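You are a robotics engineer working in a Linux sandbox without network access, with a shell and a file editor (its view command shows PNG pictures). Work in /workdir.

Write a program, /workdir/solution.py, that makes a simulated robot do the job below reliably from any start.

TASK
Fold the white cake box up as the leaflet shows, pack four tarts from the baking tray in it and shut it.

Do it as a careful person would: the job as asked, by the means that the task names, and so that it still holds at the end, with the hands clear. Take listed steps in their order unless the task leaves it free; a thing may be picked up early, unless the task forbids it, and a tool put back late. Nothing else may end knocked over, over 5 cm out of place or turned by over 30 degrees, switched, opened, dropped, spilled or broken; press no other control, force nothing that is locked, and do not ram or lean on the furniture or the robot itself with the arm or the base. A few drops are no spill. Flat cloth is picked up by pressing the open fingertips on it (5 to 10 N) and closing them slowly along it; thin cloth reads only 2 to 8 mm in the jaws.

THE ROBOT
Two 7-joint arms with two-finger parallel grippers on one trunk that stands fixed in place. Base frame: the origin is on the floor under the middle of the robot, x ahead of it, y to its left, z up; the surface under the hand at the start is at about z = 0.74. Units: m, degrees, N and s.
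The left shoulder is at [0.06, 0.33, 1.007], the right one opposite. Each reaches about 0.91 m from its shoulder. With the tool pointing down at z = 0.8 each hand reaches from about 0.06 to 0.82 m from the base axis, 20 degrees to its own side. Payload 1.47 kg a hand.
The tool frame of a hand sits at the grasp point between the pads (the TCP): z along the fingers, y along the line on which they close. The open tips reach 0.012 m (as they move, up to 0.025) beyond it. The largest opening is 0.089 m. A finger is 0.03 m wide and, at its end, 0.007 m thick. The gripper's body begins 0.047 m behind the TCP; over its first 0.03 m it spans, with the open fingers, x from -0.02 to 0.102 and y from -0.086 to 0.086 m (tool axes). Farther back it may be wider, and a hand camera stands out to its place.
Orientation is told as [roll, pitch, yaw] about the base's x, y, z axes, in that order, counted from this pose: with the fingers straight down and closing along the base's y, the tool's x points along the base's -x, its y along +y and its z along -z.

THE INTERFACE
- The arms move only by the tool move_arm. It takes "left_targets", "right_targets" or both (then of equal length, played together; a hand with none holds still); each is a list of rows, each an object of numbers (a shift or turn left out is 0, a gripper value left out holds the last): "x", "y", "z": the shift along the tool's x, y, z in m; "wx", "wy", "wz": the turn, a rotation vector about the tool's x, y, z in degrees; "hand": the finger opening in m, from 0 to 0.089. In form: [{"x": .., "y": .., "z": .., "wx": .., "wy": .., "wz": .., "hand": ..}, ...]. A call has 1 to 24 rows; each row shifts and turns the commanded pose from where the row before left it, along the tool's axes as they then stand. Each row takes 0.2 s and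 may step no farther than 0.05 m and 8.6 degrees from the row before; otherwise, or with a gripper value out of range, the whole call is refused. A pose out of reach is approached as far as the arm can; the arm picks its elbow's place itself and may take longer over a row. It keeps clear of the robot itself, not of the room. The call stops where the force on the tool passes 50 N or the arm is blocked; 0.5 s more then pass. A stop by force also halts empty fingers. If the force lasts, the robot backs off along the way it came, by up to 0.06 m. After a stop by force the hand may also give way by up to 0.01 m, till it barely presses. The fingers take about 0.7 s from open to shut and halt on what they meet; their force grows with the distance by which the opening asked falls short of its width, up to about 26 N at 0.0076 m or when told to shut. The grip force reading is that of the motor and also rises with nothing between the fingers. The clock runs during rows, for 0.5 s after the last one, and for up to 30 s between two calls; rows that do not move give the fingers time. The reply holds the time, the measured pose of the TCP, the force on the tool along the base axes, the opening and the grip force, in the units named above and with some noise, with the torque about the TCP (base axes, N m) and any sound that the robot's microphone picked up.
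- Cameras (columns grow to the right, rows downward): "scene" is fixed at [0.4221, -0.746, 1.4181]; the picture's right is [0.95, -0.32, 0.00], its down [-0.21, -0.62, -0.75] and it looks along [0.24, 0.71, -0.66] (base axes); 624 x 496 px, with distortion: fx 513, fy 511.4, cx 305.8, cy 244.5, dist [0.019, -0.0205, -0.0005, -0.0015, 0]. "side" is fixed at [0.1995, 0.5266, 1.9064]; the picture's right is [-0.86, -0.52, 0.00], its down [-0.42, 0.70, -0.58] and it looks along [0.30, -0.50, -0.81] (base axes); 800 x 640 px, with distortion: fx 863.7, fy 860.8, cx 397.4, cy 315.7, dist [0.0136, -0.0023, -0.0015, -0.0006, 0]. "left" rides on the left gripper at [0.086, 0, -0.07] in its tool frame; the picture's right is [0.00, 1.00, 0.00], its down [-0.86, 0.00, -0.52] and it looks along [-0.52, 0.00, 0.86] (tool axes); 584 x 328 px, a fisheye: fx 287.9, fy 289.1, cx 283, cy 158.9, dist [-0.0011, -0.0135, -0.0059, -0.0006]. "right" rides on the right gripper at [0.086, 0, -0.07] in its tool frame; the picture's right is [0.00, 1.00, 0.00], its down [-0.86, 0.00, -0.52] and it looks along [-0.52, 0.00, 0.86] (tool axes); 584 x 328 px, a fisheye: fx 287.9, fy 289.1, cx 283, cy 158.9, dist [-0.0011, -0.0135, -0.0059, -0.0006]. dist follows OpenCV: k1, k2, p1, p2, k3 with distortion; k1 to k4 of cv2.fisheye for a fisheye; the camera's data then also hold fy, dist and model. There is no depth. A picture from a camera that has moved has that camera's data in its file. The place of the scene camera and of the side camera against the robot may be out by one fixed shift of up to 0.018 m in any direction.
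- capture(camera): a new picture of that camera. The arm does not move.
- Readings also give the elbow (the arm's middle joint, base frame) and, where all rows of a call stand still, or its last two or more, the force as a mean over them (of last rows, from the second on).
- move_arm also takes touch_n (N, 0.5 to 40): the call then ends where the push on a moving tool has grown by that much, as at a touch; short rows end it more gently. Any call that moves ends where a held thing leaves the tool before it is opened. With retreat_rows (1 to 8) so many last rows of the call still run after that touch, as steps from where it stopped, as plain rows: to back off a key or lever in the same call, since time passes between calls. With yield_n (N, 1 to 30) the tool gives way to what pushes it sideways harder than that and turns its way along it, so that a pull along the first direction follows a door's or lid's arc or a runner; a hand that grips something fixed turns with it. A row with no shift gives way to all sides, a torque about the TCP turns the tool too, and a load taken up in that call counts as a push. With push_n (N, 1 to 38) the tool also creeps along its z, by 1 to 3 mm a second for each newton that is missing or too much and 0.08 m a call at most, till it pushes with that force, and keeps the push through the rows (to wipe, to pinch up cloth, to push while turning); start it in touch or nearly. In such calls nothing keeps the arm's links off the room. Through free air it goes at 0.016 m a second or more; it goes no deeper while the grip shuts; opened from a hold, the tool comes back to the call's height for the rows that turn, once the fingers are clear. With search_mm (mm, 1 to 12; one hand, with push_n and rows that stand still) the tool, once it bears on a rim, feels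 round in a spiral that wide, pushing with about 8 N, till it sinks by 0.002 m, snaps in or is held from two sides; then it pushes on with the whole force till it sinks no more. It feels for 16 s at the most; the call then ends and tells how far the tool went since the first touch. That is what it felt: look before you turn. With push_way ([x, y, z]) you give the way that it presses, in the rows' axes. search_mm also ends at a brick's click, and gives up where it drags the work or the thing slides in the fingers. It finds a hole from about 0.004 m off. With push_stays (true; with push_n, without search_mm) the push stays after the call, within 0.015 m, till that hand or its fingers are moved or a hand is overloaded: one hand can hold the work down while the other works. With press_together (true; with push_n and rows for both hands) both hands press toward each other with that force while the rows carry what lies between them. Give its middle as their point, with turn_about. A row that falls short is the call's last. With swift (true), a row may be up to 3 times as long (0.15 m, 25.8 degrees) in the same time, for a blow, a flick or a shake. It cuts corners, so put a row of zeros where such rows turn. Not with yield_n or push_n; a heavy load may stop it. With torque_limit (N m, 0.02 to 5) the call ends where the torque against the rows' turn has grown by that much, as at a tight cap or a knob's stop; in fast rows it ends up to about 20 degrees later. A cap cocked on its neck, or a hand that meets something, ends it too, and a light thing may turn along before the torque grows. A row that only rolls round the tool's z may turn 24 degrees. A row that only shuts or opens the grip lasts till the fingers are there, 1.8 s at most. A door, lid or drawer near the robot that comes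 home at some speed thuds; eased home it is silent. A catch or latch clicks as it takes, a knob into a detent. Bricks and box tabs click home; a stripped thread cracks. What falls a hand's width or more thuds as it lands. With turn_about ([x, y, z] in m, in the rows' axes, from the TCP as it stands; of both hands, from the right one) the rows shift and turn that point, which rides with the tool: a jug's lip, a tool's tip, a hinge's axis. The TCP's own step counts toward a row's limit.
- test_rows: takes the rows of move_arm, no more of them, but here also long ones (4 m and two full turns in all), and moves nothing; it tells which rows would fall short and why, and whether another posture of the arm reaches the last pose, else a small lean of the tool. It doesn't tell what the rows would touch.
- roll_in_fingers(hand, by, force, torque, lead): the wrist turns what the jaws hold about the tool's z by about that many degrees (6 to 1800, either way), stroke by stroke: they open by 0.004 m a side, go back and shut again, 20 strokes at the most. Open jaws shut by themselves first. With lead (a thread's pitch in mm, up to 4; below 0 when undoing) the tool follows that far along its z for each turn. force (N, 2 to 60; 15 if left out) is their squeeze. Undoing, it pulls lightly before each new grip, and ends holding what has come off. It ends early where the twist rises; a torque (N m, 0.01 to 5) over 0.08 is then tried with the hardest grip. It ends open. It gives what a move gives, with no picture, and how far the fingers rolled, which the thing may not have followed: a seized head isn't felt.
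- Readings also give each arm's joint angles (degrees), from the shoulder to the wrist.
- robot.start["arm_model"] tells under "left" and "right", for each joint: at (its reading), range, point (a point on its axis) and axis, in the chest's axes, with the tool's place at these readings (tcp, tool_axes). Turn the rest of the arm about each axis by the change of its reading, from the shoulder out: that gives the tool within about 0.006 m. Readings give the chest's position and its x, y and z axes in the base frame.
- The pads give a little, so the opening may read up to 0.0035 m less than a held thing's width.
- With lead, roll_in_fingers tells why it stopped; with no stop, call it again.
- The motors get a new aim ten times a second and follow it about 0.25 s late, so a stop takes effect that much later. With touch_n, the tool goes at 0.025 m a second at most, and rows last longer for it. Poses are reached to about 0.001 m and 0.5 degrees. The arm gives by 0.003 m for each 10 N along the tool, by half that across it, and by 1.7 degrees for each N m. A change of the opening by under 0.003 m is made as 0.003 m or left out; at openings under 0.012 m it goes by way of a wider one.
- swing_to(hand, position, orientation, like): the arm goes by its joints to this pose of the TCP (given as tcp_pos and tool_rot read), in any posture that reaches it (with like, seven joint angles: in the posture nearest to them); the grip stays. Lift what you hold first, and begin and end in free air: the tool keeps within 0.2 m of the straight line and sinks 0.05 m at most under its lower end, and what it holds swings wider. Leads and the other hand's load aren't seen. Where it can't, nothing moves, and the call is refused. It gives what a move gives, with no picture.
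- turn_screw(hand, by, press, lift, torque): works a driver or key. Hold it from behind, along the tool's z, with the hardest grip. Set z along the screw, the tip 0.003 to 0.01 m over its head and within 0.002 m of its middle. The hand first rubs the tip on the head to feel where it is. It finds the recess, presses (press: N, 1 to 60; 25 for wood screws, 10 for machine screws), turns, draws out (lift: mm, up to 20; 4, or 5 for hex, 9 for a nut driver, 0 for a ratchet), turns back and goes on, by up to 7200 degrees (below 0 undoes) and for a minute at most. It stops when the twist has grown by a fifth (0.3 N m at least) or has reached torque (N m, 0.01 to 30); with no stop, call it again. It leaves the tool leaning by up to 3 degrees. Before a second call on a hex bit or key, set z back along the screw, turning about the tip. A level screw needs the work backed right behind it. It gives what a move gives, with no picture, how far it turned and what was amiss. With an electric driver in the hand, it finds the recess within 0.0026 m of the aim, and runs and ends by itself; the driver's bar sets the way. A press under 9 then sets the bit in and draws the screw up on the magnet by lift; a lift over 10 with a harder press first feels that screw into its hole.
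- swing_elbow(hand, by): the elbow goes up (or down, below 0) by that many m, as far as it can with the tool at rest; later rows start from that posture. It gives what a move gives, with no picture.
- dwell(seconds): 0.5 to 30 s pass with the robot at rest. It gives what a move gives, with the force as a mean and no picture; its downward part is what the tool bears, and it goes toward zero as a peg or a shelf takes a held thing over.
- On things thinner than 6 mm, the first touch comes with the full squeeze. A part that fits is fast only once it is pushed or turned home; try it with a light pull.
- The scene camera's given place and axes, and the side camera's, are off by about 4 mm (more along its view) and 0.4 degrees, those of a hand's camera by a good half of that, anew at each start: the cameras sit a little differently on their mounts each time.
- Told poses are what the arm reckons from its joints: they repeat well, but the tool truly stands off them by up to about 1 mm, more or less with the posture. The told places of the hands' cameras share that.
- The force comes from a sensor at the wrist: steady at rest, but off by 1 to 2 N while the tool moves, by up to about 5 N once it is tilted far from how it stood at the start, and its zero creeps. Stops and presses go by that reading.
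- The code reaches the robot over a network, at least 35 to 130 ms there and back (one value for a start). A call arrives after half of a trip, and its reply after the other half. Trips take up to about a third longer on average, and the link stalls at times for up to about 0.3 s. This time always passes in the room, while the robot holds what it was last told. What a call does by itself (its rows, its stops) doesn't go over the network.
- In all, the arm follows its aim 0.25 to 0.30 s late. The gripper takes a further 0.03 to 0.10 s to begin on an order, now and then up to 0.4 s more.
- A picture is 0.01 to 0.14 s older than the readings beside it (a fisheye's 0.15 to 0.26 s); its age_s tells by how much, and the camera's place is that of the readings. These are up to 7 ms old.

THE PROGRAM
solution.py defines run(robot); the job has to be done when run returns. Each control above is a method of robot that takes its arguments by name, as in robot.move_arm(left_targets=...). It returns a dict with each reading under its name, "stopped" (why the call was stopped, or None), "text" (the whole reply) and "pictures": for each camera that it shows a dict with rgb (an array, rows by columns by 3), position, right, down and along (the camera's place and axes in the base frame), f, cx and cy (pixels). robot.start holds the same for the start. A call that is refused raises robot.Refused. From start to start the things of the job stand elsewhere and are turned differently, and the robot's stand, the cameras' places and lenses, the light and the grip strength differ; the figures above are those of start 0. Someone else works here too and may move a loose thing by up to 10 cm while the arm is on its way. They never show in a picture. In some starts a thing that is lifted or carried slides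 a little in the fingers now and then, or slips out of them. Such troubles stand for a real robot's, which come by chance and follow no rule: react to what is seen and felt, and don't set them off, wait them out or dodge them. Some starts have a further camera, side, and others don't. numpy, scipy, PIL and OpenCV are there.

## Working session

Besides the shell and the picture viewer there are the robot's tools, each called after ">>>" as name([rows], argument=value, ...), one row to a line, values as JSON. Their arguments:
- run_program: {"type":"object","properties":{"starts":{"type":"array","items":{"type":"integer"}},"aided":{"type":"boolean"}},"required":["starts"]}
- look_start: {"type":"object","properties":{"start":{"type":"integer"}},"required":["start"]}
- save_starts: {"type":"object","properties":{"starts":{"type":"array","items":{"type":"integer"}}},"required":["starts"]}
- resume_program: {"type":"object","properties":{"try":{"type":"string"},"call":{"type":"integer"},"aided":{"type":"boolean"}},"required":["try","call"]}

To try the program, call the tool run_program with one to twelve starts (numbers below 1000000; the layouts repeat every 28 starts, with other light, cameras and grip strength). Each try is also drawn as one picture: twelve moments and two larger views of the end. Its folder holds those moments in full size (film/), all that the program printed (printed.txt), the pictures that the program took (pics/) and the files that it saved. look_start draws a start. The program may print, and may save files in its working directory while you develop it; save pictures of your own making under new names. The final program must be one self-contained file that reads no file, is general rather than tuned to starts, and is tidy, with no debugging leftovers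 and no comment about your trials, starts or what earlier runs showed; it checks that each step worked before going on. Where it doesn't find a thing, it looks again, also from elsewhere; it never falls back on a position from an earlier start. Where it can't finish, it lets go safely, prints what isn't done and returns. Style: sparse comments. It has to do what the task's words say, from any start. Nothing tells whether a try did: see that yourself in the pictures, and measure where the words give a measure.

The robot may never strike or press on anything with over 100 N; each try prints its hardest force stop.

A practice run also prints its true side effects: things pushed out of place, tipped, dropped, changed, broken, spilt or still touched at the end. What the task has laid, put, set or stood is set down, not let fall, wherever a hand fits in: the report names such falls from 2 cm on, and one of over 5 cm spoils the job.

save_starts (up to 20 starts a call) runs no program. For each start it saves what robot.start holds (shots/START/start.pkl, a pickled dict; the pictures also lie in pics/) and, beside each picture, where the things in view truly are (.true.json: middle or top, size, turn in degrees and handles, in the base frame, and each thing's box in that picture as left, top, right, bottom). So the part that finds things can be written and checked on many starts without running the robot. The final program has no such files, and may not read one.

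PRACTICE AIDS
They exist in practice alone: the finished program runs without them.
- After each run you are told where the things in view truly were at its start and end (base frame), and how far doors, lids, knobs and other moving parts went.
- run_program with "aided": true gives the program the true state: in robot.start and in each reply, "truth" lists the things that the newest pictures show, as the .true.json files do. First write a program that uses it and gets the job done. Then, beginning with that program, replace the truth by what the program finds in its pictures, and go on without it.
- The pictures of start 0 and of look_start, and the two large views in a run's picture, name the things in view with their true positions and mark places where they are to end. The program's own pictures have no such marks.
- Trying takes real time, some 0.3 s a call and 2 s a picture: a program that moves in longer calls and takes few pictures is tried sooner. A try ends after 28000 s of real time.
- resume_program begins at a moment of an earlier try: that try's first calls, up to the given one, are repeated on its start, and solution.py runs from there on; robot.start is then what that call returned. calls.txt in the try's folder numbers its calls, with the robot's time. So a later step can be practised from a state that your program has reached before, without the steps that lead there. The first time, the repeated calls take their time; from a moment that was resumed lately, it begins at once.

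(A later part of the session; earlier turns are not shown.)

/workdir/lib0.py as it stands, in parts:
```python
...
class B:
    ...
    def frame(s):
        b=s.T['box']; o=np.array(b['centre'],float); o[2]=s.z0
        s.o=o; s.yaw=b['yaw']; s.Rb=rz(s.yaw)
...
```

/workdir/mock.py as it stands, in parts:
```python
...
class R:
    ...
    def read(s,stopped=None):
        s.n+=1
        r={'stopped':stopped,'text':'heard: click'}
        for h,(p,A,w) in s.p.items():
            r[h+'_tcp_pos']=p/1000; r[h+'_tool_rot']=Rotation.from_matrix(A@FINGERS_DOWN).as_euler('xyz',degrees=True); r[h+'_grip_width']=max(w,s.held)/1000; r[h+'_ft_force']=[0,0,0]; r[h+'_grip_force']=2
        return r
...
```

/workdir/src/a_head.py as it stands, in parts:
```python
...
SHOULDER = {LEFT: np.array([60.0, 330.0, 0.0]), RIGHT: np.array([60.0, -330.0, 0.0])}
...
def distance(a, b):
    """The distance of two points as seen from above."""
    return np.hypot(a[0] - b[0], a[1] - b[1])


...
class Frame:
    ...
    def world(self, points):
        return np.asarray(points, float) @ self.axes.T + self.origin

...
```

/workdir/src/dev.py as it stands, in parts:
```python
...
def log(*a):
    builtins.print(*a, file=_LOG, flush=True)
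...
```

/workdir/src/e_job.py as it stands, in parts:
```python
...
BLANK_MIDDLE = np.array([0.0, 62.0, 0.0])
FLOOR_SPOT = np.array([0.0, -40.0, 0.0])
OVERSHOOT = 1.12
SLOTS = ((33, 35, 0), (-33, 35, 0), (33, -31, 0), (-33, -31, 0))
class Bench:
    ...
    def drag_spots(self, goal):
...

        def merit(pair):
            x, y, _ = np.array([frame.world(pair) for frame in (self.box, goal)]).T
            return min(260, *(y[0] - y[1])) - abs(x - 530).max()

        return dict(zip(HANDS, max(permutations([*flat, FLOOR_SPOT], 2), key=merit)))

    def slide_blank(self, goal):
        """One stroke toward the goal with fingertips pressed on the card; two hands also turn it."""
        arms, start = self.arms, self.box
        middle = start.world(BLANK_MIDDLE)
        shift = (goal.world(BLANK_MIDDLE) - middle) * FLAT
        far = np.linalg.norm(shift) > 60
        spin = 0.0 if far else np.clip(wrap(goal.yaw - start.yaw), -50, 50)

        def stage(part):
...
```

View /workdir/start0/pics/000_scene.png

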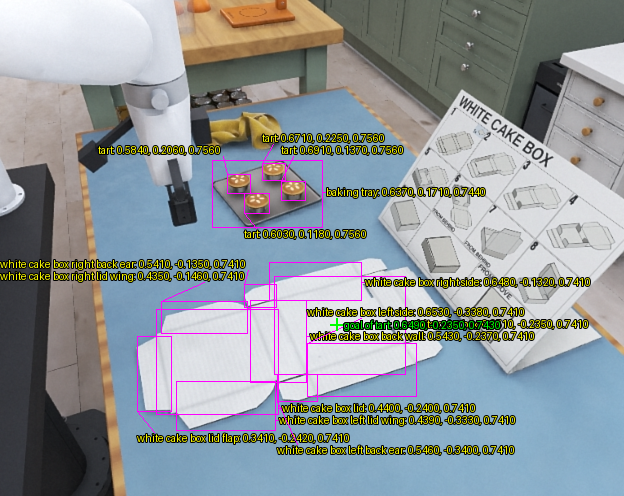

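```bash
cd /workdir && python3 mock.py 52 | head -4; python3 mock.py 91 | sed -n 2,3p; python3 mock.py 197 | sed -n 2,3p
```

```text
  gap (999, 0) wrist [0, 0] low 999 t 0 1
find the blank  gap (166, 'look_around') wrist [566, 483] low 220 t 6 6
lay the blank ready  gap (98, 'slide_blank') wrist [700, 582] low 2 t 88 39
fold up the first side  gap (3, 'lift_edge') wrist [640, 447] low 2 t 118 55
find the blank  gap (166, 'look_around') wrist [566, 483] low 220 t 6 6
lay the blank ready  gap (116, 'calibrate') wrist [736, 567] low 2 t 74 32
find the blank  gap (166, 'look_around') wrist [566, 483] low 220 t 6 6
lay the blank ready  gap (116, 'calibrate') wrist [655, 625] low 2 t 56 25
```

>>> run_program(starts=[21,0], aided=true)

```text
start 21: the program ran to its end; ended at 139 s after 90 calls; force stops 0; side effects: none; picture: runs/037_start21/film.png
truly, at the start (base frame, m): white cake box middle [0.653, -0.21, 0.734], turned 52.0 degrees; tart middle [0.705, 0.224, 0.749], turned 169.0 degrees; white cake box inside top [0.651, -0.209, 0.735], turned 52.0 degrees; tart middle [0.687, 0.136, 0.749], turned -151.0 degrees; tart middle [0.599, 0.153, 0.749], turned -71.0 degrees; tart middle [0.616, 0.241, 0.749], turned -111.0 degrees; white cake box left lid wing middle [0.426, -0.152, 0.734], turned to 0.0 degrees (shut 90.0, open 0.0); white cake box lid middle [0.486, -0.08, 0.734], turned to 0.0 degrees (shut 90.0, open 0.0); white cake box left back ear middle [0.504, -0.225, 0.734], turned to 0.0 degrees (shut 90.0, open 0.0); white cake box back wall middle [0.567, -0.144, 0.734], turned to -0.0 degrees (shut 90.0, open 0.0); white cake box lid flap middle [0.409, -0.019, 0.734], turned to 0.0 degrees (shut 90.0, open 0.0);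 white cake box right lid wing middle [0.542, -0.005, 0.734], turned to 0.0 degrees (shut 90.0, open 0.0); white cake box right back ear middle [0.632, -0.063, 0.734], turned to 0.0 degrees (shut 90.0, open 0.0); white cake box left side middle [0.589, -0.292, 0.734], turned to 0.0 degrees (shut 90.0, open 0.0); baking tray middle [0.652, 0.188, 0.736], turned 169.0 degrees; white cake box right side middle [0.716, -0.129, 0.734], turned to 0.0 degrees (shut 90.0, open 0.0)
truly, at the end (base frame, m): white cake box middle [0.49, -0.179, 0.734], turned 178.0 degrees; tart middle [0.705, 0.224, 0.749], turned 169.0 degrees; white cake box inside top [0.49, -0.18, 0.735], turned 178.0 degrees; tart middle [0.687, 0.136, 0.749], turned -151.0 degrees; tart middle [0.599, 0.153, 0.749], turned -71.0 degrees; tart middle [0.616, 0.241, 0.749], turned -111.0 degrees; white cake box front wall middle [0.493, -0.07, 0.734], turned to 0.0 degrees (shut 90.0, open 0.0); white cake box back wall middle [0.487, -0.287, 0.734], turned to -0.0 degrees (shut 90.0, open 0.0); white cake box wall top middle [0.494, -0.045, 0.734], turned to -0.0 degrees (shut 90.0, open 0.0); white cake box lid middle [0.484, -0.39, 0.734], turned to 0.0 degrees (shut 90.0, open 0.0); white cake box inner wall middle [0.494, -0.021, 0.734], turned to 0.0 degrees (shut 90.0, open 0.0); white cake box left front ear middle [0.596, -0.071, 0.734], turned to 0.0 degrees (shut 90.0, open 0.0); white cake box right front ear middle [0.39, -0.066, 0.734], turned to 0.2 degrees (shut 90.0, open 0.0); white cake box right back ear middle [0.384, -0.283, 0.734], turned to 0.1 degrees (shut 90.0, open 0.0); white cake box left back ear middle [0.59, -0.289, 0.734], turned to 0.0 degrees (shut 90.0, open 0.0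); white cake box right lid wing middle [0.391, -0.39, 0.734], turned to 0.1 degrees (shut 90.0, open 0.0)
truly, parts that move: white cake box left lid wing turns from 90 (shut) to 0 (open) degrees: 0 at the start, 0 to 0 on the way, -0 at the end; white cake box lid turns from 90 (shut) to 0 (open) degrees: 0 at the start, 0 to 0 on the way, 0 at the end; white cake box left back ear turns from 90 (shut) to 0 (open) degrees: 0 at the start, 0 to 0 on the way, 0 at the end; white cake box back wall turns from 90 (shut) to 0 (open) degrees: -0 at the start, -0 to -0 on the way, -0 at the end; white cake box lid flap turns from 90 (shut) to 0 (open) degrees: 0 at the start, 0 to 0 on the way, 0 at the end; white cake box right lid wing turns from 90 (shut) to 0 (open) degrees: 0 at the start, 0 to 0.1 on the way, 0.1 at the end; white cake box right back ear turns from 90 (shut) to 0 (open) degrees: 0 at the start, 0 to 0.1 on the way, 0.1 at the end; white cake box left side turns from 90 (shut) to 0 (open) degrees: 0 at the start, 0 to 0.1 on the way, -0 at the end

start 0: the program ran to its end; ended at 44 s after 26 calls; force stops 0; side effects: none; picture: runs/037_start0/film.png
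truly, at the start (base frame, m): white cake box middle [0.651, -0.235, 0.741], turned 91.0 degrees; tart middle [0.603, 0.118, 0.756], turned 143.0 degrees; white cake box inside top [0.649, -0.235, 0.743], turned 91.0 degrees; tart middle [0.691, 0.137, 0.756], turned 103.0 degrees; tart middle [0.584, 0.206, 0.756], turned -137.0 degrees; tart middle [0.671, 0.225, 0.756], turned -177.0 degrees; white cake box right lid wing middle [0.435, -0.146, 0.741], turned to 0.0 degrees (shut 90.0, open 0.0); white cake box lid middle [0.44, -0.24, 0.741], turned to 0.0 degrees (shut 90.0, open 0.0); white cake box right back ear middle [0.541, -0.135, 0.741], turned to 0.0 degrees (shut 90.0, open 0.0); white cake box lid flap middle [0.341, -0.242, 0.741], turned to 0.0 degrees (shut 90.0, open 0.0); white cake box back wall middle [0.543, -0.237, 0.741], turned to -0.0 degrees (shut 90.0, open 0.0); white cake box left lid wing middle [0.439, -0.333, 0.741], turned to 0.0 degrees (shut 90.0, open 0.0); white cake box right side middle [0.648, -0.132, 0.741], turned to 0.0 degrees (shut 90.0, open 0.0); white cake box left back ear middle [0.546, -0.34, 0.741], turned to 0.0 degrees (shut 90.0, open 0.0); baking tray middle [0.637, 0.171, 0.744], turned 103.0 degrees; white cake box left side middle [0.653, -0.338, 0.741], turned to 0.0 degrees (shut 90.0, open 0.0)
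truly, at the end (base frame, m): white cake box middle [0.567, -0.239, 0.741], turned 91.0 degrees; tart middle [0.603, 0.118, 0.756], turned 143.0 degrees; white cake box inside top [0.566, -0.239, 0.743], turned 91.0 degrees; tart middle [0.691, 0.137, 0.756], turned 103.0 degrees; tart middle [0.584, 0.206, 0.756], turned -137.0 degrees; tart middle [0.671, 0.225, 0.756], turned -177.0 degrees; white cake box left back ear middle [0.461, -0.343, 0.741], turned to 0.0 degrees (shut 90.0, open 0.0); white cake box right front ear middle [0.677, -0.135, 0.741], turned to 0.0 degrees (shut 90.0, open 0.0); white cake box back wall middle [0.459, -0.24, 0.741], turned to -0.0 degrees (shut 90.0, open 0.0); white cake box right side middle [0.566, -0.136, 0.741], turned to 0.0 degrees (shut 90.0, open 0.0); white cake box left lid wing middle [0.354, -0.335, 0.741], turned to 0.0 degrees (shut 90.0, open 0.0); white cake box left side middle [0.568, -0.342, 0.741], turned to 0.0 degrees (shut 90.0, open 0.0); white cake box front wall middle [0.675, -0.238, 0.741], turned to 0.1 degrees (shut 90.0, open 0.0); white cake box wall top middle [0.7, -0.238, 0.741], turned to -0.0 degrees (shut 90.0, open 0.0); white cake box lid middle [0.356, -0.241, 0.741], turned to 0.0 degrees (shut 90.0, open 0.0); white cake box inner wall middle [0.725, -0.238, 0.741], turned to -0.0 degrees (shut 90.0, open 0.0)
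truly, parts that move: white cake box right lid wing turns from 90 (shut) to 0 (open) degrees: 0 at the start, 0 to 0 on the way, 0 at the end; white cake box lid turns from 90 (shut) to 0 (open) degrees: 0 at the start, 0 to 0 on the way, 0 at the end; white cake box right back ear turns from 90 (shut) to 0 (open) degrees: 0 at the start, 0 to 0 on the way, 0 at the end; white cake box lid flap turns from 90 (shut) to 0 (open) degrees: 0 at the start, 0 to 0 on the way, 0 at the end; white cake box back wall turns from 90 (shut) to 0 (open) degrees: -0 at the start, -0 to -0 on the way, -0 at the end; white cake box left lid wing turns from 90 (shut) to 0 (open) degrees: 0 at the start, 0 to 0 on the way, 0 at the end; white cake box right side turns from 90 (shut) to 0 (open) degrees: 0 at the start, 0 to 0 on the way, 0 at the end; white cake box left back ear turns from 90 (shut) to 0 (open) degrees: 0 at the start, 0 to 0 on the way, 0 at the end
```

```bash
cd /workdir && ./L 037; ./L 038
```

```text
/workdir/runs/037_start0 /workdir/runs/037_start21 01:33:54 calls
== 1 1s find the blank
7   fit q1.00 (652,-212,52) err(1.9,0.8,-1.5,0.2)
== 9 12s lay the blank ready
15   fit q0.99 (651,-211,52) err(1.8,-1.4,-1.7,0.3)
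17 touch L(190,470,262)F(-0,0,0) R(11,69,7)F(-0,-0,0) box(2,-1,0)  732.3
19 slid R(-125,118,6)F(3,-2,8) box(-110,37,0)  [-112.  -68.    0.] 0
23   fit q0.79 (550,-274,51) err(1.8,-2.0,0.3,0.7)
26   fit q0.85 (551,-274,51) err(1.6,-1.8,0.3,0.7)
29 touch L(91,99,7)F(1,1,0) R(-91,116,7)F(-1,-0,1) box(2,-2,-0)  732.4
31 slid L(-0,166,6)F(4,-0,8) R(-98,17,7)F(-2,2,6) box(30,15,42)  [-10.  -7.   0.] 50
35   fit q0.85 (555,-240,94) err(0.2,-1.1,0.2,0.5)
38   fit q0.89 (555,-240,93) err(0.1,-0.9,0.2,0.5)
41 touch L(87,-109,7)F(1,-0,0) R(-88,107,7)F(-1,-0,1) box(-1,-2,1)  732.3
44 slid L(188,51,4)F(1,-5,8) R(-77,2,6)F(-3,2,7) box(52,-5,39)  [-1.  2.  0.] 50
48   fit q0.88 (556,-188,132) err(-0.1,-0.3,0.3,0.1)
51   fit q0.87 (556,-188,132) err(0.2,0.3,0.3,0.0)
54 touch L(-11,-30,7)F(1,-1,0) R(-81,203,6)F(-0,0,1) box(-0,-0,0)  732.2
56 slid L(73,31,6)F(-0,-5,9) R(-160,94,4)F(0,5,8) box(58,48,16)  [-18. -12.   0.] 48
60   fit q0.80 (479,-177,148) err(-0.9,-0.7,0.4,0.2)
63   fit q0.88 (479,-177,148) err(-0.7,-0.4,0.5,0.2)
66 touch L(-8,-145,7)F(0,-1,0) R(-94,95,7)F(-0,0,0) box(-1,-0,0)  732.2
68 slid L(68,-122,6)F(-3,-4,9) R(-151,13,6)F(1,3,5) box(-5,-2,26)  [ 46. -12.   0.] 32
72   fit q1.00 (483,-178,174) err(-0.8,-0.5,0.4,0.0)
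75   fit q1.00 (484,-177,174) err(-0.3,0.5,0.4,-0.1)
78 touch L(-2,-142,7)F(0,-1,0) R(-90,199,6)F(0,1,1) box(-0,1,-0)  732.4
80 slid L(3,-142,6)F(-4,-2,8) R(-123,188,6)F(3,2,7) box(-7,1,4)  [15. -2.  0.] 6
84   fit q0.99 (490,-179,178) err(0.1,0.1,0.2,-0.4)
90   fit q0.99 (489,-179,178) err(-0.7,-0.3,0.2,-0.5)
== 90 139s fold up the first side
01:33:54 calls./L: line 2: $d/calls.txt: ambiguous redirect
cat: /workdir/runs/037_start0: Is a directory
ls: cannot access '/workdir/runs/038*': No such file or directory
./L: line 2: /calls.txt: No such file or directory
cat: /log.txt: No such file or directory
```

```bash
cd /workdir && cat > L <<'E'
#!/bin/bash
# L [run-prefix] [grep -E pattern]
p=${1:-$(ls /workdir/runs | tail -1 | cut -c1-3)}
if [ -d /workdir/runs/$p ]; then ds=/workdir/runs/$p; else ds=$(ls -d /workdir/runs/$p*); fi
for d in $ds; do echo "#### $(basename $d) $(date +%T) calls $(wc -l < $d/calls.txt)"; grep -E "${2:-.}" $d/log.txt; done
E
./L 037_start0; ls -l --time-style=full-iso runs/037_start0 runs/037_start21 | head -30; ls -l --time-style=full-iso runs/037_start0/pics runs/037_start21/pics | awk '{print $7,$9}' | sed -n '1,6p;18,24p'
```

```text
#### 037_start0 01:34:00 calls 26
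== 1 1s find the blank
7   fit q0.99 (651,-238,91) err(3.2,0.2,0.2,-0.2)
== 9 12s lay the blank ready
15   fit q1.00 (651,-234,91) err(-1.0,-0.4,1.3,-0.3)
17 touch L(469,241,260)F(0,0,-0) R(10,61,7)F(0,0,0) box(-1,-0,-0)  739.5
19 slid R(8,167,6)F(0,-5,10) box(-3,83,-1)  [-97.  -2.   0.] 0
23   fit q0.79 (567,-239,90) err(-0.3,-0.3,0.2,0.6)
   ! 24 left hand out of reach, approached as far as the arm can: row 14 (row 14: the arm is stretched; short by 0.03 m and 5.0 degrees)
   ! 25 left hand out of reach, approached as far as the arm can: row 1 (row 1: the arm is stretched; short by 0.014 m and 2.0 degrees)
Trouble with "lay the blank ready": a place is out of reach.
25 trouble L(113,-95,90)F(0,0,0) R(-87,107,82)F(-0,-0,0) box(-0,-0,1) 
runs/037_start0:
total 1456
-rw-r--r-- 1 agent agent     467 1970-01-01 00:00:00.000000000 +0000 calls.txt
drwxr-xr-x 2 agent agent    4096 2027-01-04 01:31:22.729564428 +0000 film
-rw-r--r-- 1 agent agent 1254961 1970-01-01 00:00:00.000000000 +0000 film.png
-rw-r--r-- 1 agent agent  146564 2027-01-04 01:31:02.011119360 +0000 fits.pkl
-rw-r--r-- 1 agent agent     748 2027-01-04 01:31:06.729563753 +0000 log.txt
drwxr-xr-x 2 agent agent    4096 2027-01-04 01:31:07.340089311 +0000 pics
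-rw-r--r-- 1 agent agent       0 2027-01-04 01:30:09.794456142 +0000 printed.txt
-rw-r--r-- 1 agent agent   63523 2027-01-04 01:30:09.513639851 +0000 solution.py
-rw-r--r-- 1 agent agent    1216 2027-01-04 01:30:23.212283149 +0000 steps.pkl

runs/037_start21:
total 2156
-rw-r--r-- 1 agent agent    1692 1970-01-01 00:00:00.000000000 +0000 calls.txt
drwxr-xr-x 2 agent agent    4096 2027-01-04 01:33:52.985570766 +0000 film
-rw-r--r-- 1 agent agent 1387333 1970-01-01 00:00:00.000000000 +0000 film.png
-rw-r--r-- 1 agent agent  730771 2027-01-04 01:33:45.439538473 +0000 fits.pkl
-rw-r--r-- 1 agent agent    1737 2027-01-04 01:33:45.439538473 +0000 log.txt
drwxr-xr-x 2 agent agent    4096 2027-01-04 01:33:45.171060641 +0000 pics
-rw-r--r-- 1 agent agent       0 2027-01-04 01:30:09.982149596 +0000 printed.txt
-rw-r--r-- 1 agent agent   63523 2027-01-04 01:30:09.717655337 +0000 solution.py
-rw-r--r-- 1 agent agent    1723 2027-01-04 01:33:45.441452424 +0000 steps.pkl
 
 
00:00:00.000000000 000_left.json
00:00:00.000000000 000_left.png
00:00:00.000000000 000_right.json
00:00:00.000000000 000_right.png
00:00:00.000000000 018_left.png
00:00:00.000000000 019_right.json
00:00:00.000000000 019_right.png
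00:00:00.000000000 028_left.json
00:00:00.000000000 028_left.png
00:00:00.000000000 029_right.json
00:00:00.000000000 029_right.png
```

```bash
cd /workdir && python3 - <<'E'
p='src/e_job.py'; s=open(p).read()
a=s.index('        def merit(pair)'); b=s.index('    def slide_blank')
s=s[:a]+'''        def merit(pair):
            x, y, _ = np.array([frame.world(pair) for frame in (self.box, goal)]).T
            reach = max(distance((x[i], y[i]), SHOULDER[hand]).max() for i, hand in enumerate(HANDS))
            return min(y[0] - y[1]) - 4 * max(0, reach - 720) - 4 * max(0, 400 - x.min())

        if min((spot[1] for spot in flat), default=1) > 0:
            flat += [BLANK_MIDDLE * -1, BLANK_MIDDLE * 4]
        return dict(zip(HANDS, max(permutations(flat, 2), key=merit)))

'''+s[b:]
s=s.replace("FLOOR_SPOT = np.array([0.0, -40.0, 0.0])\n","")
s=s.replace("OVERSHOOT = 1.12","OVERSHOOT = 1.15")
open(p,'w').write(s)
E
./mk trouble=2; for y in 52 91 143 197; do python3 mock.py $y | sed -n 3p; done
```

```text
lay the blank ready  gap (116, 'calibrate') wrist [700, 639] low 2 t 92 40
lay the blank ready  gap (82, 'slide_blank') wrist [674, 567] low 2 t 72 31
lay the blank ready  gap (116, 'calibrate') wrist [666, 582] low 2 t 56 24
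lay the blank ready  gap (116, 'calibrate') wrist [639, 625] low 2 t 56 25
```

>>> run_program(starts=[0,3,9,16], aided=true)

```text
start 0: the program ran to its end; ended at 329 s after 206 calls; force stops 0; side effects: none; picture: runs/038_start0/film.png
truly, at the start (base frame, m): white cake box middle [0.651, -0.235, 0.741], turned 91.0 degrees; tart middle [0.603, 0.118, 0.756], turned 143.0 degrees; white cake box inside top [0.649, -0.235, 0.743], turned 91.0 degrees; tart middle [0.691, 0.137, 0.756], turned 103.0 degrees; tart middle [0.584, 0.206, 0.756], turned -137.0 degrees; tart middle [0.671, 0.225, 0.756], turned -177.0 degrees; white cake box right lid wing middle [0.435, -0.146, 0.741], turned to 0.0 degrees (shut 90.0, open 0.0); white cake box lid middle [0.44, -0.24, 0.741], turned to 0.0 degrees (shut 90.0, open 0.0); white cake box right back ear middle [0.541, -0.135, 0.741], turned to 0.0 degrees (shut 90.0, open 0.0); white cake box lid flap middle [0.341, -0.242, 0.741], turned to 0.0 degrees (shut 90.0, open 0.0); white cake box back wall middle [0.543, -0.237, 0.741], turned to -0.0 degrees (shut 90.0, open 0.0); white cake box left lid wing middle [0.439, -0.333, 0.741], turned to 0.0 degrees (shut 90.0, open 0.0); white cake box right side middle [0.648, -0.132, 0.741], turned to 0.0 degrees (shut 90.0, open 0.0); white cake box left back ear middle [0.546, -0.34, 0.741], turned to 0.0 degrees (shut 90.0, open 0.0); baking tray middle [0.637, 0.171, 0.744], turned 103.0 degrees; white cake box left side middle [0.653, -0.338, 0.741], turned to 0.0 degrees (shut 90.0, open 0.0)
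truly, at the end (base frame, m): white cake box middle [0.489, -0.175, 0.741], turned 179.0 degrees; tart middle [0.603, 0.118, 0.756], turned 143.0 degrees; white cake box inside top [0.489, -0.177, 0.743], turned 179.0 degrees; tart middle [0.691, 0.137, 0.756], turned 103.0 degrees; tart middle [0.584, 0.206, 0.756], turned -137.0 degrees; tart middle [0.671, 0.225, 0.756], turned -177.0 degrees; white cake box left back ear middle [0.555, -0.259, 0.77], turned to 90.8 degrees (shut 90.0, open 0.0); white cake box right back ear middle [0.421, -0.258, 0.77], turned to 88.8 degrees (shut 90.0, open 0.0); white cake box back wall middle [0.487, -0.283, 0.741], turned to 0.0 degrees (shut 90.0, open 0.0); white cake box wall top middle [0.49, -0.042, 0.741], turned to -0.4 degrees (shut 90.0, open 0.0); white cake box left side middle [0.578, -0.176, 0.761], turned to 67.5 degrees (shut 90.0, open 0.0); white cake box left front ear middle [0.555, -0.085, 0.771], turned to 74.0 degrees (shut 90.0, open 0.0); white cake box right side middle [0.399, -0.174, 0.761], turned to 69.0 degrees (shut 90.0, open 0.0); white cake box right front ear middle [0.425, -0.084, 0.771], turned to 74.9 degrees (shut 90.0, open 0.0); white cake box inner wall middle [0.491, -0.018, 0.741], turned to -0.2 degrees (shut 90.0, open 0.0); white cake box front wall middle [0.49, -0.067, 0.741], turned to 0.3 degrees (shut 90.0, open 0.0)
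truly, parts that move: white cake box right lid wing turns from 90 (shut) to 0 (open) degrees: 0 at the start, 0 to 0 on the way, 0 at the end; white cake box lid turns from 90 (shut) to 0 (open) degrees: 0 at the start, 0 to 0 on the way, 0 at the end; white cake box right back ear turns from 90 (shut) to 0 (open) degrees: 0 at the start, -4.6 to 171.6 on the way, 88.8 at the end; white cake box lid flap turns from 90 (shut) to 0 (open) degrees: 0 at the start, 0 to 0 on the way, -0 at the end; white cake box back wall turns from 90 (shut) to 0 (open) degrees: -0 at the start, -0 to 0.1 on the way, 0 at the end; white cake box left lid wing turns from 90 (shut) to 0 (open) degrees: 0 at the start, 0 to 0 on the way, 0 at the end; white cake box right side turns from 90 (shut) to 0 (open) degrees: 0 at the start, -0.1 to 136.7 on the way, 69 at the end; white cake box left back ear turns from 90 (shut) to 0 (open) degrees: 0 at the start, -1.4 to 169.3 on the way, 90.8 at the end

start 3: the program ran to its end; ended at 367 s after 231 calls; force stops 1, the hardest at 56 N; side effects: tart box inner is still touched; tart box right back ear is still touched; tart box left back ear is still touched; picture: runs/038_start3/film.png
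truly, at the start (base frame, m): white cake box middle [0.623, -0.069, 0.745], turned -179.0 degrees; tart middle [0.56, 0.241, 0.761], turned -6.0 degrees; white cake box inside top [0.623, -0.07, 0.747], turned -179.0 degrees; tart middle [0.658, 0.322, 0.761], turned 114.0 degrees; tart middle [0.569, 0.331, 0.761], turned 34.0 degrees; tart middle [0.649, 0.232, 0.761], turned 74.0 degrees; white cake box right side middle [0.52, -0.071, 0.745], turned to 0.0 degrees (shut 90.0, open 0.0); white cake box right front ear middle [0.518, 0.04, 0.745], turned to -0.0 degrees (shut 90.0, open 0.0); white cake box right back ear middle [0.522, -0.178, 0.745], turned to 0.0 degrees (shut 90.0, open 0.0); baking tray middle [0.609, 0.281, 0.748], turned -6.0 degrees; white cake box front wall middle [0.621, 0.04, 0.745], turned to -0.0 degrees (shut 90.0, open 0.0); white cake box wall top middle [0.621, 0.065, 0.745], turned to -0.0 degrees (shut 90.0, open 0.0); white cake box inner wall middle [0.62, 0.089, 0.745], turned to 0.0 degrees (shut 90.0, open 0.0); white cake box back wall middle [0.625, -0.177, 0.745], turned to -0.0 degrees (shut 90.0, open 0.0); white cake box right lid wing middle [0.534, -0.284, 0.745], turned to 0.0 degrees (shut 90.0, open 0.0); white cake box left side middle [0.726, -0.067, 0.745], turned to 0.0 degrees (shut 90.0, open 0.0)
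truly, at the end (base frame, m): white cake box middle [0.487, -0.17, 0.745], turned -180.0 degrees; tart middle [0.56, 0.241, 0.761], turned -6.0 degrees; white cake box inside top [0.487, -0.172, 0.747], turned -180.0 degrees; tart middle [0.658, 0.322, 0.761], turned 114.0 degrees; tart middle [0.569, 0.331, 0.761], turned 34.0 degrees; tart middle [0.649, 0.232, 0.761], turned 74.0 degrees; white cake box inner wall middle [0.486, -0.078, 0.786], turned to 46.7 degrees (shut 90.0, open 0.0); white cake box back wall middle [0.487, -0.279, 0.746], turned to 0.0 degrees (shut 90.0, open 0.0); white cake box wall top middle [0.486, -0.056, 0.78], turned to 75.7 degrees (shut 90.0, open 0.0); white cake box front wall middle [0.486, -0.069, 0.761], turned to 46.2 degrees (shut 90.0, open 0.0); white cake box left back ear middle [0.544, -0.254, 0.766], turned to 88.1 degrees (shut 90.0, open 0.0); white cake box right back ear middle [0.431, -0.254, 0.766], turned to 89.8 degrees (shut 90.0, open 0.0); white cake box right front ear middle [0.432, -0.087, 0.766], turned to 88.2 degrees (shut 90.0, open 0.0); white cake box left front ear middle [0.54, -0.086, 0.766], turned to 87.8 degrees (shut 90.0, open 0.0); white cake box left side middle [0.568, -0.17, 0.767], turned to 91.1 degrees (shut 90.0, open 0.0); white cake box right side middle [0.406, -0.171, 0.767], turned to 91.7 degrees (shut 90.0, open 0.0)
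truly, parts that move: white cake box right side turns from 90 (shut) to 0 (open) degrees: 0 at the start, 0 to 138 on the way, 91.7 at the end; white cake box right front ear turns from 90 (shut) to 0 (open) degrees: -0 at the start, -7.1 to 147.7 on the way, 88.2 at the end; white cake box right back ear turns from 90 (shut) to 0 (open) degrees: 0 at the start, -7.1 to 170.2 on the way, 89.8 at the end; white cake box front wall turns from 90 (shut) to 0 (open) degrees: -0 at the start, -0 to 92 on the way, 46.2 at the end; white cake box wall top turns from 90 (shut) to 0 (open) degrees: -0 at the start, -1.2 to 98.2 on the way, 75.7 at the end; white cake box inner wall turns from 90 (shut) to 0 (open) degrees: 0 at the start, -0.8 to 110.3 on the way, 46.7 at the end; white cake box back wall turns from 90 (shut) to 0 (open) degrees: -0 at the start, -0 to 0.1 on the way, 0 at the end; white cake box right lid wing turns from 90 (shut) to 0 (open) degrees: 0 at the start, 0 to 0 on the way, 0 at the end

start 9: the program ran to its end; ended at 294 s after 182 calls; force stops 0; side effects: none; picture: runs/038_start9/film.png
truly, at the start (base frame, m): white cake box middle [0.714, -0.209, 0.75], turned 159.0 degrees; tart middle [0.668, 0.115, 0.765], turned -179.0 degrees; white cake box inside top [0.714, -0.211, 0.751], turned 159.0 degrees; tart middle [0.599, 0.172, 0.765], turned -99.0 degrees; tart middle [0.656, 0.242, 0.765], turned -139.0 degrees; tart middle [0.725, 0.185, 0.765], turned 141.0 degrees; baking tray middle [0.662, 0.179, 0.752], turned 141.0 degrees; white cake box right side middle [0.618, -0.173, 0.75], turned to 0.0 degrees (shut 90.0, open 0.0); white cake box right back ear middle [0.58, -0.274, 0.75], turned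 to 0.0 degrees (shut 90.0, open 0.0); white cake box right front ear middle [0.657, -0.07, 0.75], turned to -0.0 degrees (shut 90.0, open 0.0)
truly, at the end (base frame, m): white cake box middle [0.483, -0.169, 0.75], turned 179.0 degrees; tart middle [0.668, 0.115, 0.765], turned -179.0 degrees; white cake box inside top [0.483, -0.171, 0.751], turned 179.0 degrees; tart middle [0.599, 0.172, 0.765], turned -99.0 degrees; tart middle [0.656, 0.242, 0.765], turned -139.0 degrees; tart middle [0.725, 0.185, 0.765], turned 141.0 degrees; white cake box left back ear middle [0.548, -0.255, 0.779], turned to 88.2 degrees (shut 90.0, open 0.0); white cake box right back ear middle [0.415, -0.252, 0.778], turned to 87.9 degrees (shut 90.0, open 0.0); white cake box back wall middle [0.481, -0.277, 0.75], turned to -0.0 degrees (shut 90.0, open 0.0); white cake box wall top middle [0.486, -0.036, 0.75], turned to -0.4 degrees (shut 90.0, open 0.0); white cake box right front ear middle [0.421, -0.077, 0.779], turned to 75.1 degrees (shut 90.0, open 0.0); white cake box left front ear middle [0.551, -0.08, 0.78], turned to 73.4 degrees (shut 90.0, open 0.0); white cake box left side middle [0.573, -0.171, 0.77], turned to 68.2 degrees (shut 90.0, open 0.0); white cake box inner wall middle [0.487, -0.011, 0.75], turned to -0.1 degrees (shut 90.0, open 0.0); white cake box right side middle [0.394, -0.167, 0.77], turned to 70.0 degrees (shut 90.0, open 0.0); white cake box front wall middle [0.486, -0.061, 0.75], turned to 0.3 degrees (shut 90.0, open 0.0)
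truly, parts that move: white cake box right side turns from 90 (shut) to 0 (open) degrees: 0 at the start, 0 to 138 on the way, 70 at the end; white cake box right back ear turns from 90 (shut) to 0 (open) degrees: 0 at the start, -7.1 to 169.9 on the way, 87.9 at the end; white cake box right front ear turns from 90 (shut) to 0 (open) degrees: -0 at the start, -7.1 to 147.1 on the way, 75.1 at the end; white cake box right lid wing turns from 90 (shut) to 0 (open) degrees: 0 at the start, 0 to 0 on the way, 0 at the end; white cake box back wall turns from 90 (shut) to 0 (open) degrees: -0 at the start, -0 to -0 on the way, -0 at the end; white cake box lid turns from 90 (shut) to 0 (open) degrees: 0 at the start, 0 to 0 on the way, 0 at the end; white cake box front wall turns from 90 (shut) to 0 (open) degrees: -0 at the start, -0 to 5.5 on the way, 0.3 at the end; white cake box lid flap turns from 90 (shut) to 0 (open) degrees: 0 at the start, 0 to 0 on the way, -0 at the end

start 16: the program ran to its end; ended at 395 s after 258 calls; force stops 0; side effects: none; picture: runs/038_start16/film.png
truly, at the start (base frame, m): white cake box middle [0.618, -0.151, 0.747], turned 163.0 degrees; tart middle [0.659, 0.171, 0.763], turned 128.0 degrees; white cake box inside top [0.618, -0.153, 0.749], turned 163.0 degrees; tart middle [0.751, 0.258, 0.763], turned 168.0 degrees; tart middle [0.749, 0.168, 0.763], turned 88.0 degrees; tart middle [0.661, 0.261, 0.763], turned -152.0 degrees; white cake box right side middle [0.52, -0.121, 0.747], turned to 0.0 degrees (shut 90.0, open 0.0); white cake box right back ear middle [0.488, -0.224, 0.747], turned to 0.0 degrees (shut 90.0, open 0.0); white cake box right front ear middle [0.552, -0.015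, 0.747], turned to -0.0 degrees (shut 90.0, open 0.0); white cake box back wall middle [0.586, -0.254, 0.747], turned to -0.0 degrees (shut 90.0, open 0.0); white cake box right lid wing middle [0.466, -0.328, 0.747], turned to 0.0 degrees (shut 90.0, open 0.0); white cake box front wall middle [0.65, -0.047, 0.747], turned to -0.0 degrees (shut 90.0, open 0.0); white cake box lid middle [0.556, -0.353, 0.747], turned to 0.0 degrees (shut 90.0, open 0.0); white cake box wall top middle [0.657, -0.024, 0.747], turned to -0.0 degrees (shut 90.0, open 0.0); white cake box inner wall middle [0.665, 0.0, 0.747], turned to 0.0 degrees (shut 90.0, open 0.0); white cake box left side middle [0.717, -0.181, 0.747], turned to 0.0 degrees (shut 90.0, open 0.0)
truly, at the end (base frame, m): white cake box middle [0.487, -0.163, 0.747], turned 178.0 degrees; tart middle [0.659, 0.171, 0.763], turned 128.0 degrees; white cake box inside top [0.487, -0.165, 0.749], turned 178.0 degrees; tart middle [0.751, 0.258, 0.763], turned 168.0 degrees; tart middle [0.749, 0.168, 0.763], turned 88.0 degrees; tart middle [0.661, 0.261, 0.763], turned -152.0 degrees; white cake box wall top middle [0.49, -0.079, 0.791], turned to 76.0 degrees (shut 90.0, open 0.0); white cake box inner wall middle [0.489, -0.083, 0.771], turned to 102.7 degrees (shut 90.0, open 0.0); white cake box front wall middle [0.49, -0.076, 0.769], turned to 89.5 degrees (shut 90.0, open 0.0); white cake box left back ear middle [0.542, -0.255, 0.768], turned to 71.9 degrees (shut 90.0, open 0.0); white cake box right back ear middle [0.426, -0.252, 0.769], turned to 72.0 degrees (shut 90.0, open 0.0); white cake box back wall middle [0.484, -0.271, 0.747], turned to 0.0 degrees (shut 90.0, open 0.0); white cake box right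 front ear middle [0.434, -0.078, 0.77], turned to 89.6 degrees (shut 90.0, open 0.0); white cake box left front ear middle [0.543, -0.081, 0.768], turned to 89.6 degrees (shut 90.0, open 0.0); white cake box left side middle [0.568, -0.165, 0.769], turned to 91.2 degrees (shut 90.0, open 0.0); white cake box right side middle [0.405, -0.161, 0.769], turned to 88.3 degrees (shut 90.0, open 0.0)
truly, parts that move: white cake box right side turns from 90 (shut) to 0 (open) degrees: 0 at the start, 0 to 136.7 on the way, 88.3 at the end; white cake box right back ear turns from 90 (shut) to 0 (open) degrees: 0 at the start, -4.6 to 171.9 on the way, 72 at the end; white cake box right front ear turns from 90 (shut) to 0 (open) degrees: -0 at the start, -4.6 to 146.1 on the way, 89.6 at the end; white cake box back wall turns from 90 (shut) to 0 (open) degrees: -0 at the start, -0 to 0.8 on the way, 0 at the end; white cake box right lid wing turns from 90 (shut) to 0 (open) degrees: 0 at the start, 0 to 0 on the way, 0 at the end; white cake box front wall turns from 90 (shut) to 0 (open) degrees: -0 at the start, -0 to 91.2 on the way, 89.5 at the end; white cake box lid turns from 90 (shut) to 0 (open) degrees: 0 at the start, 0 to 0 on the way, -0 at the end; white cake box wall top turns from 90 (shut) to 0 (open) degrees: -0 at the start, -1.1 to 98.7 on the way, 76 at the end
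```

```bash
cd /workdir && ./L 038 '==|Trouble|!|DONE|Error'
```

```text
#### 038_start0 01:45:57 calls 206
== 1 1s find the blank
== 9 12s lay the blank ready
== 66 104s fold up the first side
== 95 146s fold up the second side
== 123 187s fold in the front ears
== 139 217s fold in the back ears
== 155 248s fold up the front wall
Trouble with "fold up the front wall": the fold did not take.
== 182 293s fold up the front wall
Trouble with "fold up the front wall": the fold did not take.
#### 038_start16 01:45:57 calls 258
== 1 1s find the blank
== 9 17s lay the blank ready
== 41 70s fold up the first side
== 70 111s fold up the second side
== 100 153s fold in the front ears
== 116 182s fold in the back ears
== 132 213s fold up the front wall
== 155 250s roll the front wall over and lock it
   ! 178 stopped in row 4 (left hand): the held thing left the tool
   ! 180 stopped in row 4 (left hand): the held thing left the tool
Trouble with "roll the front wall over and lock it": the front wall did not roll over.
== 192 307s roll the front wall over and lock it
   ! 221 stopped in row 2 (left hand): the held thing left the tool
Trouble with "roll the front wall over and lock it": the tabs did not click home.
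#### 038_start3 01:45:57 calls 231
== 1 1s find the blank
== 9 14s lay the blank ready
== 42 68s fold up the first side
== 71 110s fold up the second side
== 100 152s fold in the front ears
Trouble with "fold in the front ears": an ear did not fold.
== 120 188s fold in the front ears
== 136 216s fold in the back ears
== 152 248s fold up the front wall
== 176 287s roll the front wall over and lock it
   ! 230 stopped in row 5 (left hand): the force on the tool passed its limit at 56 N (the readings are from after the stop); the commanded pose is now the mea
Trouble with "roll the front wall over and lock it": a hand met something in its way.
#### 038_start9 01:45:57 calls 182
== 1 1s find the blank
== 9 13s lay the blank ready
== 42 71s fold up the first side
== 71 114s fold up the second side
== 101 157s fold in the front ears
== 117 187s fold in the back ears
== 133 218s fold up the front wall
Trouble with "fold up the front wall": the fold did not take.
== 159 259s fold up the front wall
Trouble with "fold up the front wall": the fold did not take.
```

```bash
cd /workdir && sed -n '/first side/,$p' runs/038_start3/log.txt
```

```text
== 42 68s fold up the first side
45   fit q0.90 (493,-177,180) err(0.5,-1.7,0.4,-0.1)
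49 hold L(-45,-1,7)F(-2,2,30) R(102,21,79)F(-0,0,0) box(0,-2,-0) 
51   fit q0.83 (494,-177,180) err(0.5,-1.5,-0.6,0.0)
53 table R(91,22,2)F(-0,-0,0)w80.0 box(1,-2,0) 
54 edge R(83,22,1)F(13,-1,4)w82.8 box(1,-2,0) 
55 lift R(82,23,6)F(11,-0,-1)w82.0 box(-0,-1,0) rs=6 
56 lift R(80,23,12)F(13,0,-2)w82.0 box(-0,-1,1) rs=14 
57 lift R(74,24,25)F(12,1,2)w82.4 box(-1,-1,1) rs=34 
58 lift R(63,24,36)F(10,3,5)w82.4 box(-1,-1,1) rs=55 
63   fit q0.98 (497,-177,180) err(1.5,-1.2,-0.6,0.6) rs~22/23
66 over R(64,21,23)F(4,2,7) box(2,-1,1) rbe=-7 rfe=-7 rs=138 
71   fit q0.98 (489,-171,181) err(1.7,-0.5,0.4,-0.1) rs~75/74
== 71 110s fold up the second side
74   fit q0.99 (488,-171,181) err(0.5,-0.1,0.4,-0.1)
78 hold L(44,1,7)F(3,0,31) R(-103,22,78)F(-0,-0,-0) box(1,-0,-0) rbe=-1 rfe=-1 rs=74 
80   fit q0.94 (488,-171,181) err(0.8,-0.4,-0.6,0.1) rs~79/74
82 table R(-91,22,2)F(0,-0,1)w80.0 box(1,-0,0) 
83 edge R(-82,22,5)F(-14,-0,-1)w82.4 box(1,-0,0) ls=5 
84 lift R(-80,22,10)F(-13,-0,-2)w82.0 box(1,-0,0) ls=13 
85 lift R(-75,23,22)F(-12,1,0)w82.0 box(1,-0,0) ls=30 
86 lift R(-66,23,33)F(-11,0,4)w82.4 box(2,-0,0) ls=49 
91   fit q0.96 (487,-172,181) err(0.3,-0.8,-0.6,0.5) ls~22/21
94 over R(-65,22,22)F(-2,0,6) box(0,-1,0) ls=134 
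100   fit q0.93 (486,-167,181) err(1.6,0.2,-0.6,0.4) ls~71/71
== 100 152s fold in the front ears
103   fit q0.99 (485,-168,181) err(0.7,-0.7,-0.6,0.5) rs~74/74
106 hold L(115,-121,78)F(0,0,0) R(-2,49,7)F(-1,-1,13) box(-0,-2,0) ls=71 
108 ear L(53,-65,7)F(-0,0,0) box(-0,-1,0) rfe=148 rs=71 
111 ear L(-53,-64,7)F(0,-0,0) box(-0,-1,0) lfe=146 ls=68 rfe=76 rs=69 
116   fit q0.97 (484,-167,180) err(-0.5,0.1,0.4,0.7) rfe~57/76 lfe~48/74
Trouble with "fold in the front ears": an ear did not fold.
116 trouble L(-45,-120,77)F(0,0,0) R(-2,49,79)F(-0,-0,-0) box(-1,0,1) lfe=74 
== 120 188s fold in the front ears
123   fit q0.99 (485,-168,180) err(-0.5,-1.4,0.4,0.6) rs~70/69 rfe~58/76 lfe~63/74
126 hold L(115,-123,78)F(0,0,0) R(-0,48,7)F(0,-2,14) box(-0,-1,1) 
128 ear L(53,-65,7)F(-0,-0,-0) box(-0,-1,1) rfe=147 
131 ear L(-54,-65,7)F(1,0,0) box(-0,-1,1) lfe=146 ls=66 rfe=79 rs=67 
136   fit q0.96 (484,-167,180) err(0.3,-0.3,0.4,0.6) rfe~57/79 ls~66/66 lfe~54/78
== 136 216s fold in the back ears
139   fit q0.98 (485,-167,181) err(0.8,-0.5,0.4,0.5) rfe~59/79 lfe~60/78
142 hold L(-0,-50,7)F(2,-1,15) R(116,120,78)F(-0,-0,0) box(-0,-0,0) lfe=78 
144 ear R(64,44,7)F(-1,0,0) box(-0,-0,0) rbe=170 rs=70 
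147 ear R(-64,45,7)F(0,0,0) box(-0,-0,0) lbe=169 rbe=88 
152   fit q0.95 (486,-168,181) err(0.8,-0.5,0.4,0.5) rfe~59/79 rbe~55/88 lfe~59/78 lbe~91/88
== 152 248s fold up the front wall
155   fit q0.90 (484,-167,181) err(-0.6,-0.1,0.4,0.2) rfe~73/79 rbe~63/88 lfe~61/78
158 hold L(-2,-146,79)F(0,0,0)w79.6 R(-2,35,7)F(2,-2,25) box(-1,-0,0) lbe=88 
160   fit q0.68 (484,-167,181) err(-1.1,0.3,-0.6,0.4) rfe~74/79 rbe~63/88 lfe~61/78 lbe~87/88
162 table L(1,-145,2)F(0,0,0)w80.0 box(-1,0,0) 
163 edge L(-0,-137,1)F(1,-7,3)w81.3 box(-1,0,0) 
164 lift L(-0,-136,15)F(-0,-6,0)w80.9 box(-1,0,0) fw=5 iw=4 wt=4 
165 lift L(-0,-126,40)F(0,-5,0)w80.9 box(-1,1,0) fw=15 iw=10 wt=12 
166 lift L(-1,-118,52)F(1,-6,2)w81.3 box(-1,1,0) fw=22 iw=12 wt=14 
168 rest L(0,-145,10)F(0,0,0)w79.6 box(-1,1,0) fw=4 iw=-1 wt=-1 
169 edge L(-0,-137,10)F(0,-5,0)w80.9 box(-1,1,0) 
171 up L(1,-49,77)F(1,-2,2)w80.3 box(-2,1,0) fw=92 iw=3 lfe=94 rfe=94 wt=5 
176   fit q0.92 (485,-169,181) err(0.5,-1.3,0.4,0.2) fw~44/44 rfe~69/79 rbe~65/88 ls~71/67 lfe~64/78
== 176 287s roll the front wall over and lock it
179   fit q0.97 (485,-169,181) err(-0.1,-1.2,0.4,0.3) rfe~69/79 rbe~70/88
182 pin L(-1,-186,105)F(0,1,-0) R(-1,88,38)F(-0,-0,5)w90.4 box(-0,-1,0) fw=42 iw=1 lfe=78 ls=83 rs=85 wt=1 
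184   fit q0.91 (485,-169,181) err(-0.3,-1.3,-0.6,0.2) rs~87/86 rbe~71/88 ls~84/83 lfe~64/78
186 roll L(0,-121,79)F(0,-0,0) R(-1,87,30)F(1,0,8)w91.3 box(-0,-0,0) fw=70 lfe=89 ls=91 rfe=89 rs=92 
187 roll L(-1,-60,65)F(1,-2,3) box(-0,-0,0) fw=91 iw=13 wt=47 
188 roll L(-1,-51,21)F(-0,3,5) box(-0,-0,0) fw=89 iw=35 wt=98 
190 off L(-0,-127,119)F(0,1,-0)w66.0 box(-1,-0,0) fw=50 iw=16 wt=50 
192   fit q0.90 (485,-170,181) err(-1.1,-0.9,-0.6,0.3) wt~43/50 iw~27/16 rs~94/92 rfe~69/89 rbe~72/89 ls~92/92
194 pinch L(-0,-77,56)F(-0,-1,-0)w66.4 box(-1,-1,0) fw=70 
195 pinch L(-0,-65,58)F(-0,-2,0)w66.4 box(-1,-1,0) fw=90 
196 pinch L(-0,-74,49)F(-0,-0,-0)w37.6 box(-1,5,0) fw=84 lbe=95 rbe=96 wt=53 
197 pinch L(-0,-71,43)F(1,0,1)w37.6 box(-1,5,0) iw=20 wt=73 
198 pinch L(-0,-69,34)F(0,0,2)w37.6 box(-1,5,0) fw=86 iw=26 wt=90 
199 pinch L(-1,-70,23)F(-0,1,5)w31.6 box(-1,5,0) fw=88 iw=36 wt=98 
200 pinch L(-1,-75,15)F(1,0,9)w24.4 box(-1,5,0) iw=59 
201 pinch L(-1,-75,15)F(0,4,6)w24.1 box(-1,5,0) iw=61 
202 pinch box(-1,5,0) iw=83 wt=82 
203 pinch L(-1,-79,15)F(-0,4,5)w14.8 box(-0,3,0) iw=96 lbe=93 rbe=94 wt=74 
204 pinch L(-1,-82,15)F(-1,4,5)w12.7 box(-0,1,0) iw=104 lbe=90 rbe=91 wt=70 
205 shut L(-1,-82,15)F(2,-2,11)w12.3 box(-0,1,0) 
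211 press L(-1,-82,47)F(7,-7,20) box(-1,2,0) fw=90 iw=107 
215   fit q0.78 (483,-171,181) err(-2.6,1.4,-0.6,0.0) fw~90/90 wt~86/70 iw~93/107 rfe~89/90 rbe~73/92 lfe~89/90 lbe~84/90
218 grip L(-0,-83,8)F(0,-2,0)w9.2 box(-3,1,0) iw=110 
224 press L(-1,-81,45)F(10,-8,27) R(-3,85,27)F(-1,1,9)w91.3 box(-3,-1,0) fw=53 iw=72 lbe=88 rbe=89 wt=52 
228   fit q0.69 (484,-170,181) err(-1.8,0.0,-0.6,0.2) fw~90/51 wt~86/52 iw~93/64 rbe~75/89
   ! 230 stopped in row 5 (left hand): the force on the tool passed its limit at 56 N (the readings are from after the stop); the commanded pose is now the mea
Trouble with "roll the front wall over and lock it": a hand met something in its way.
230 trouble L(-1,-81,42)F(0,1,2)w32.8 box(-3,0,-1) fw=46 iw=46 wt=76 
```

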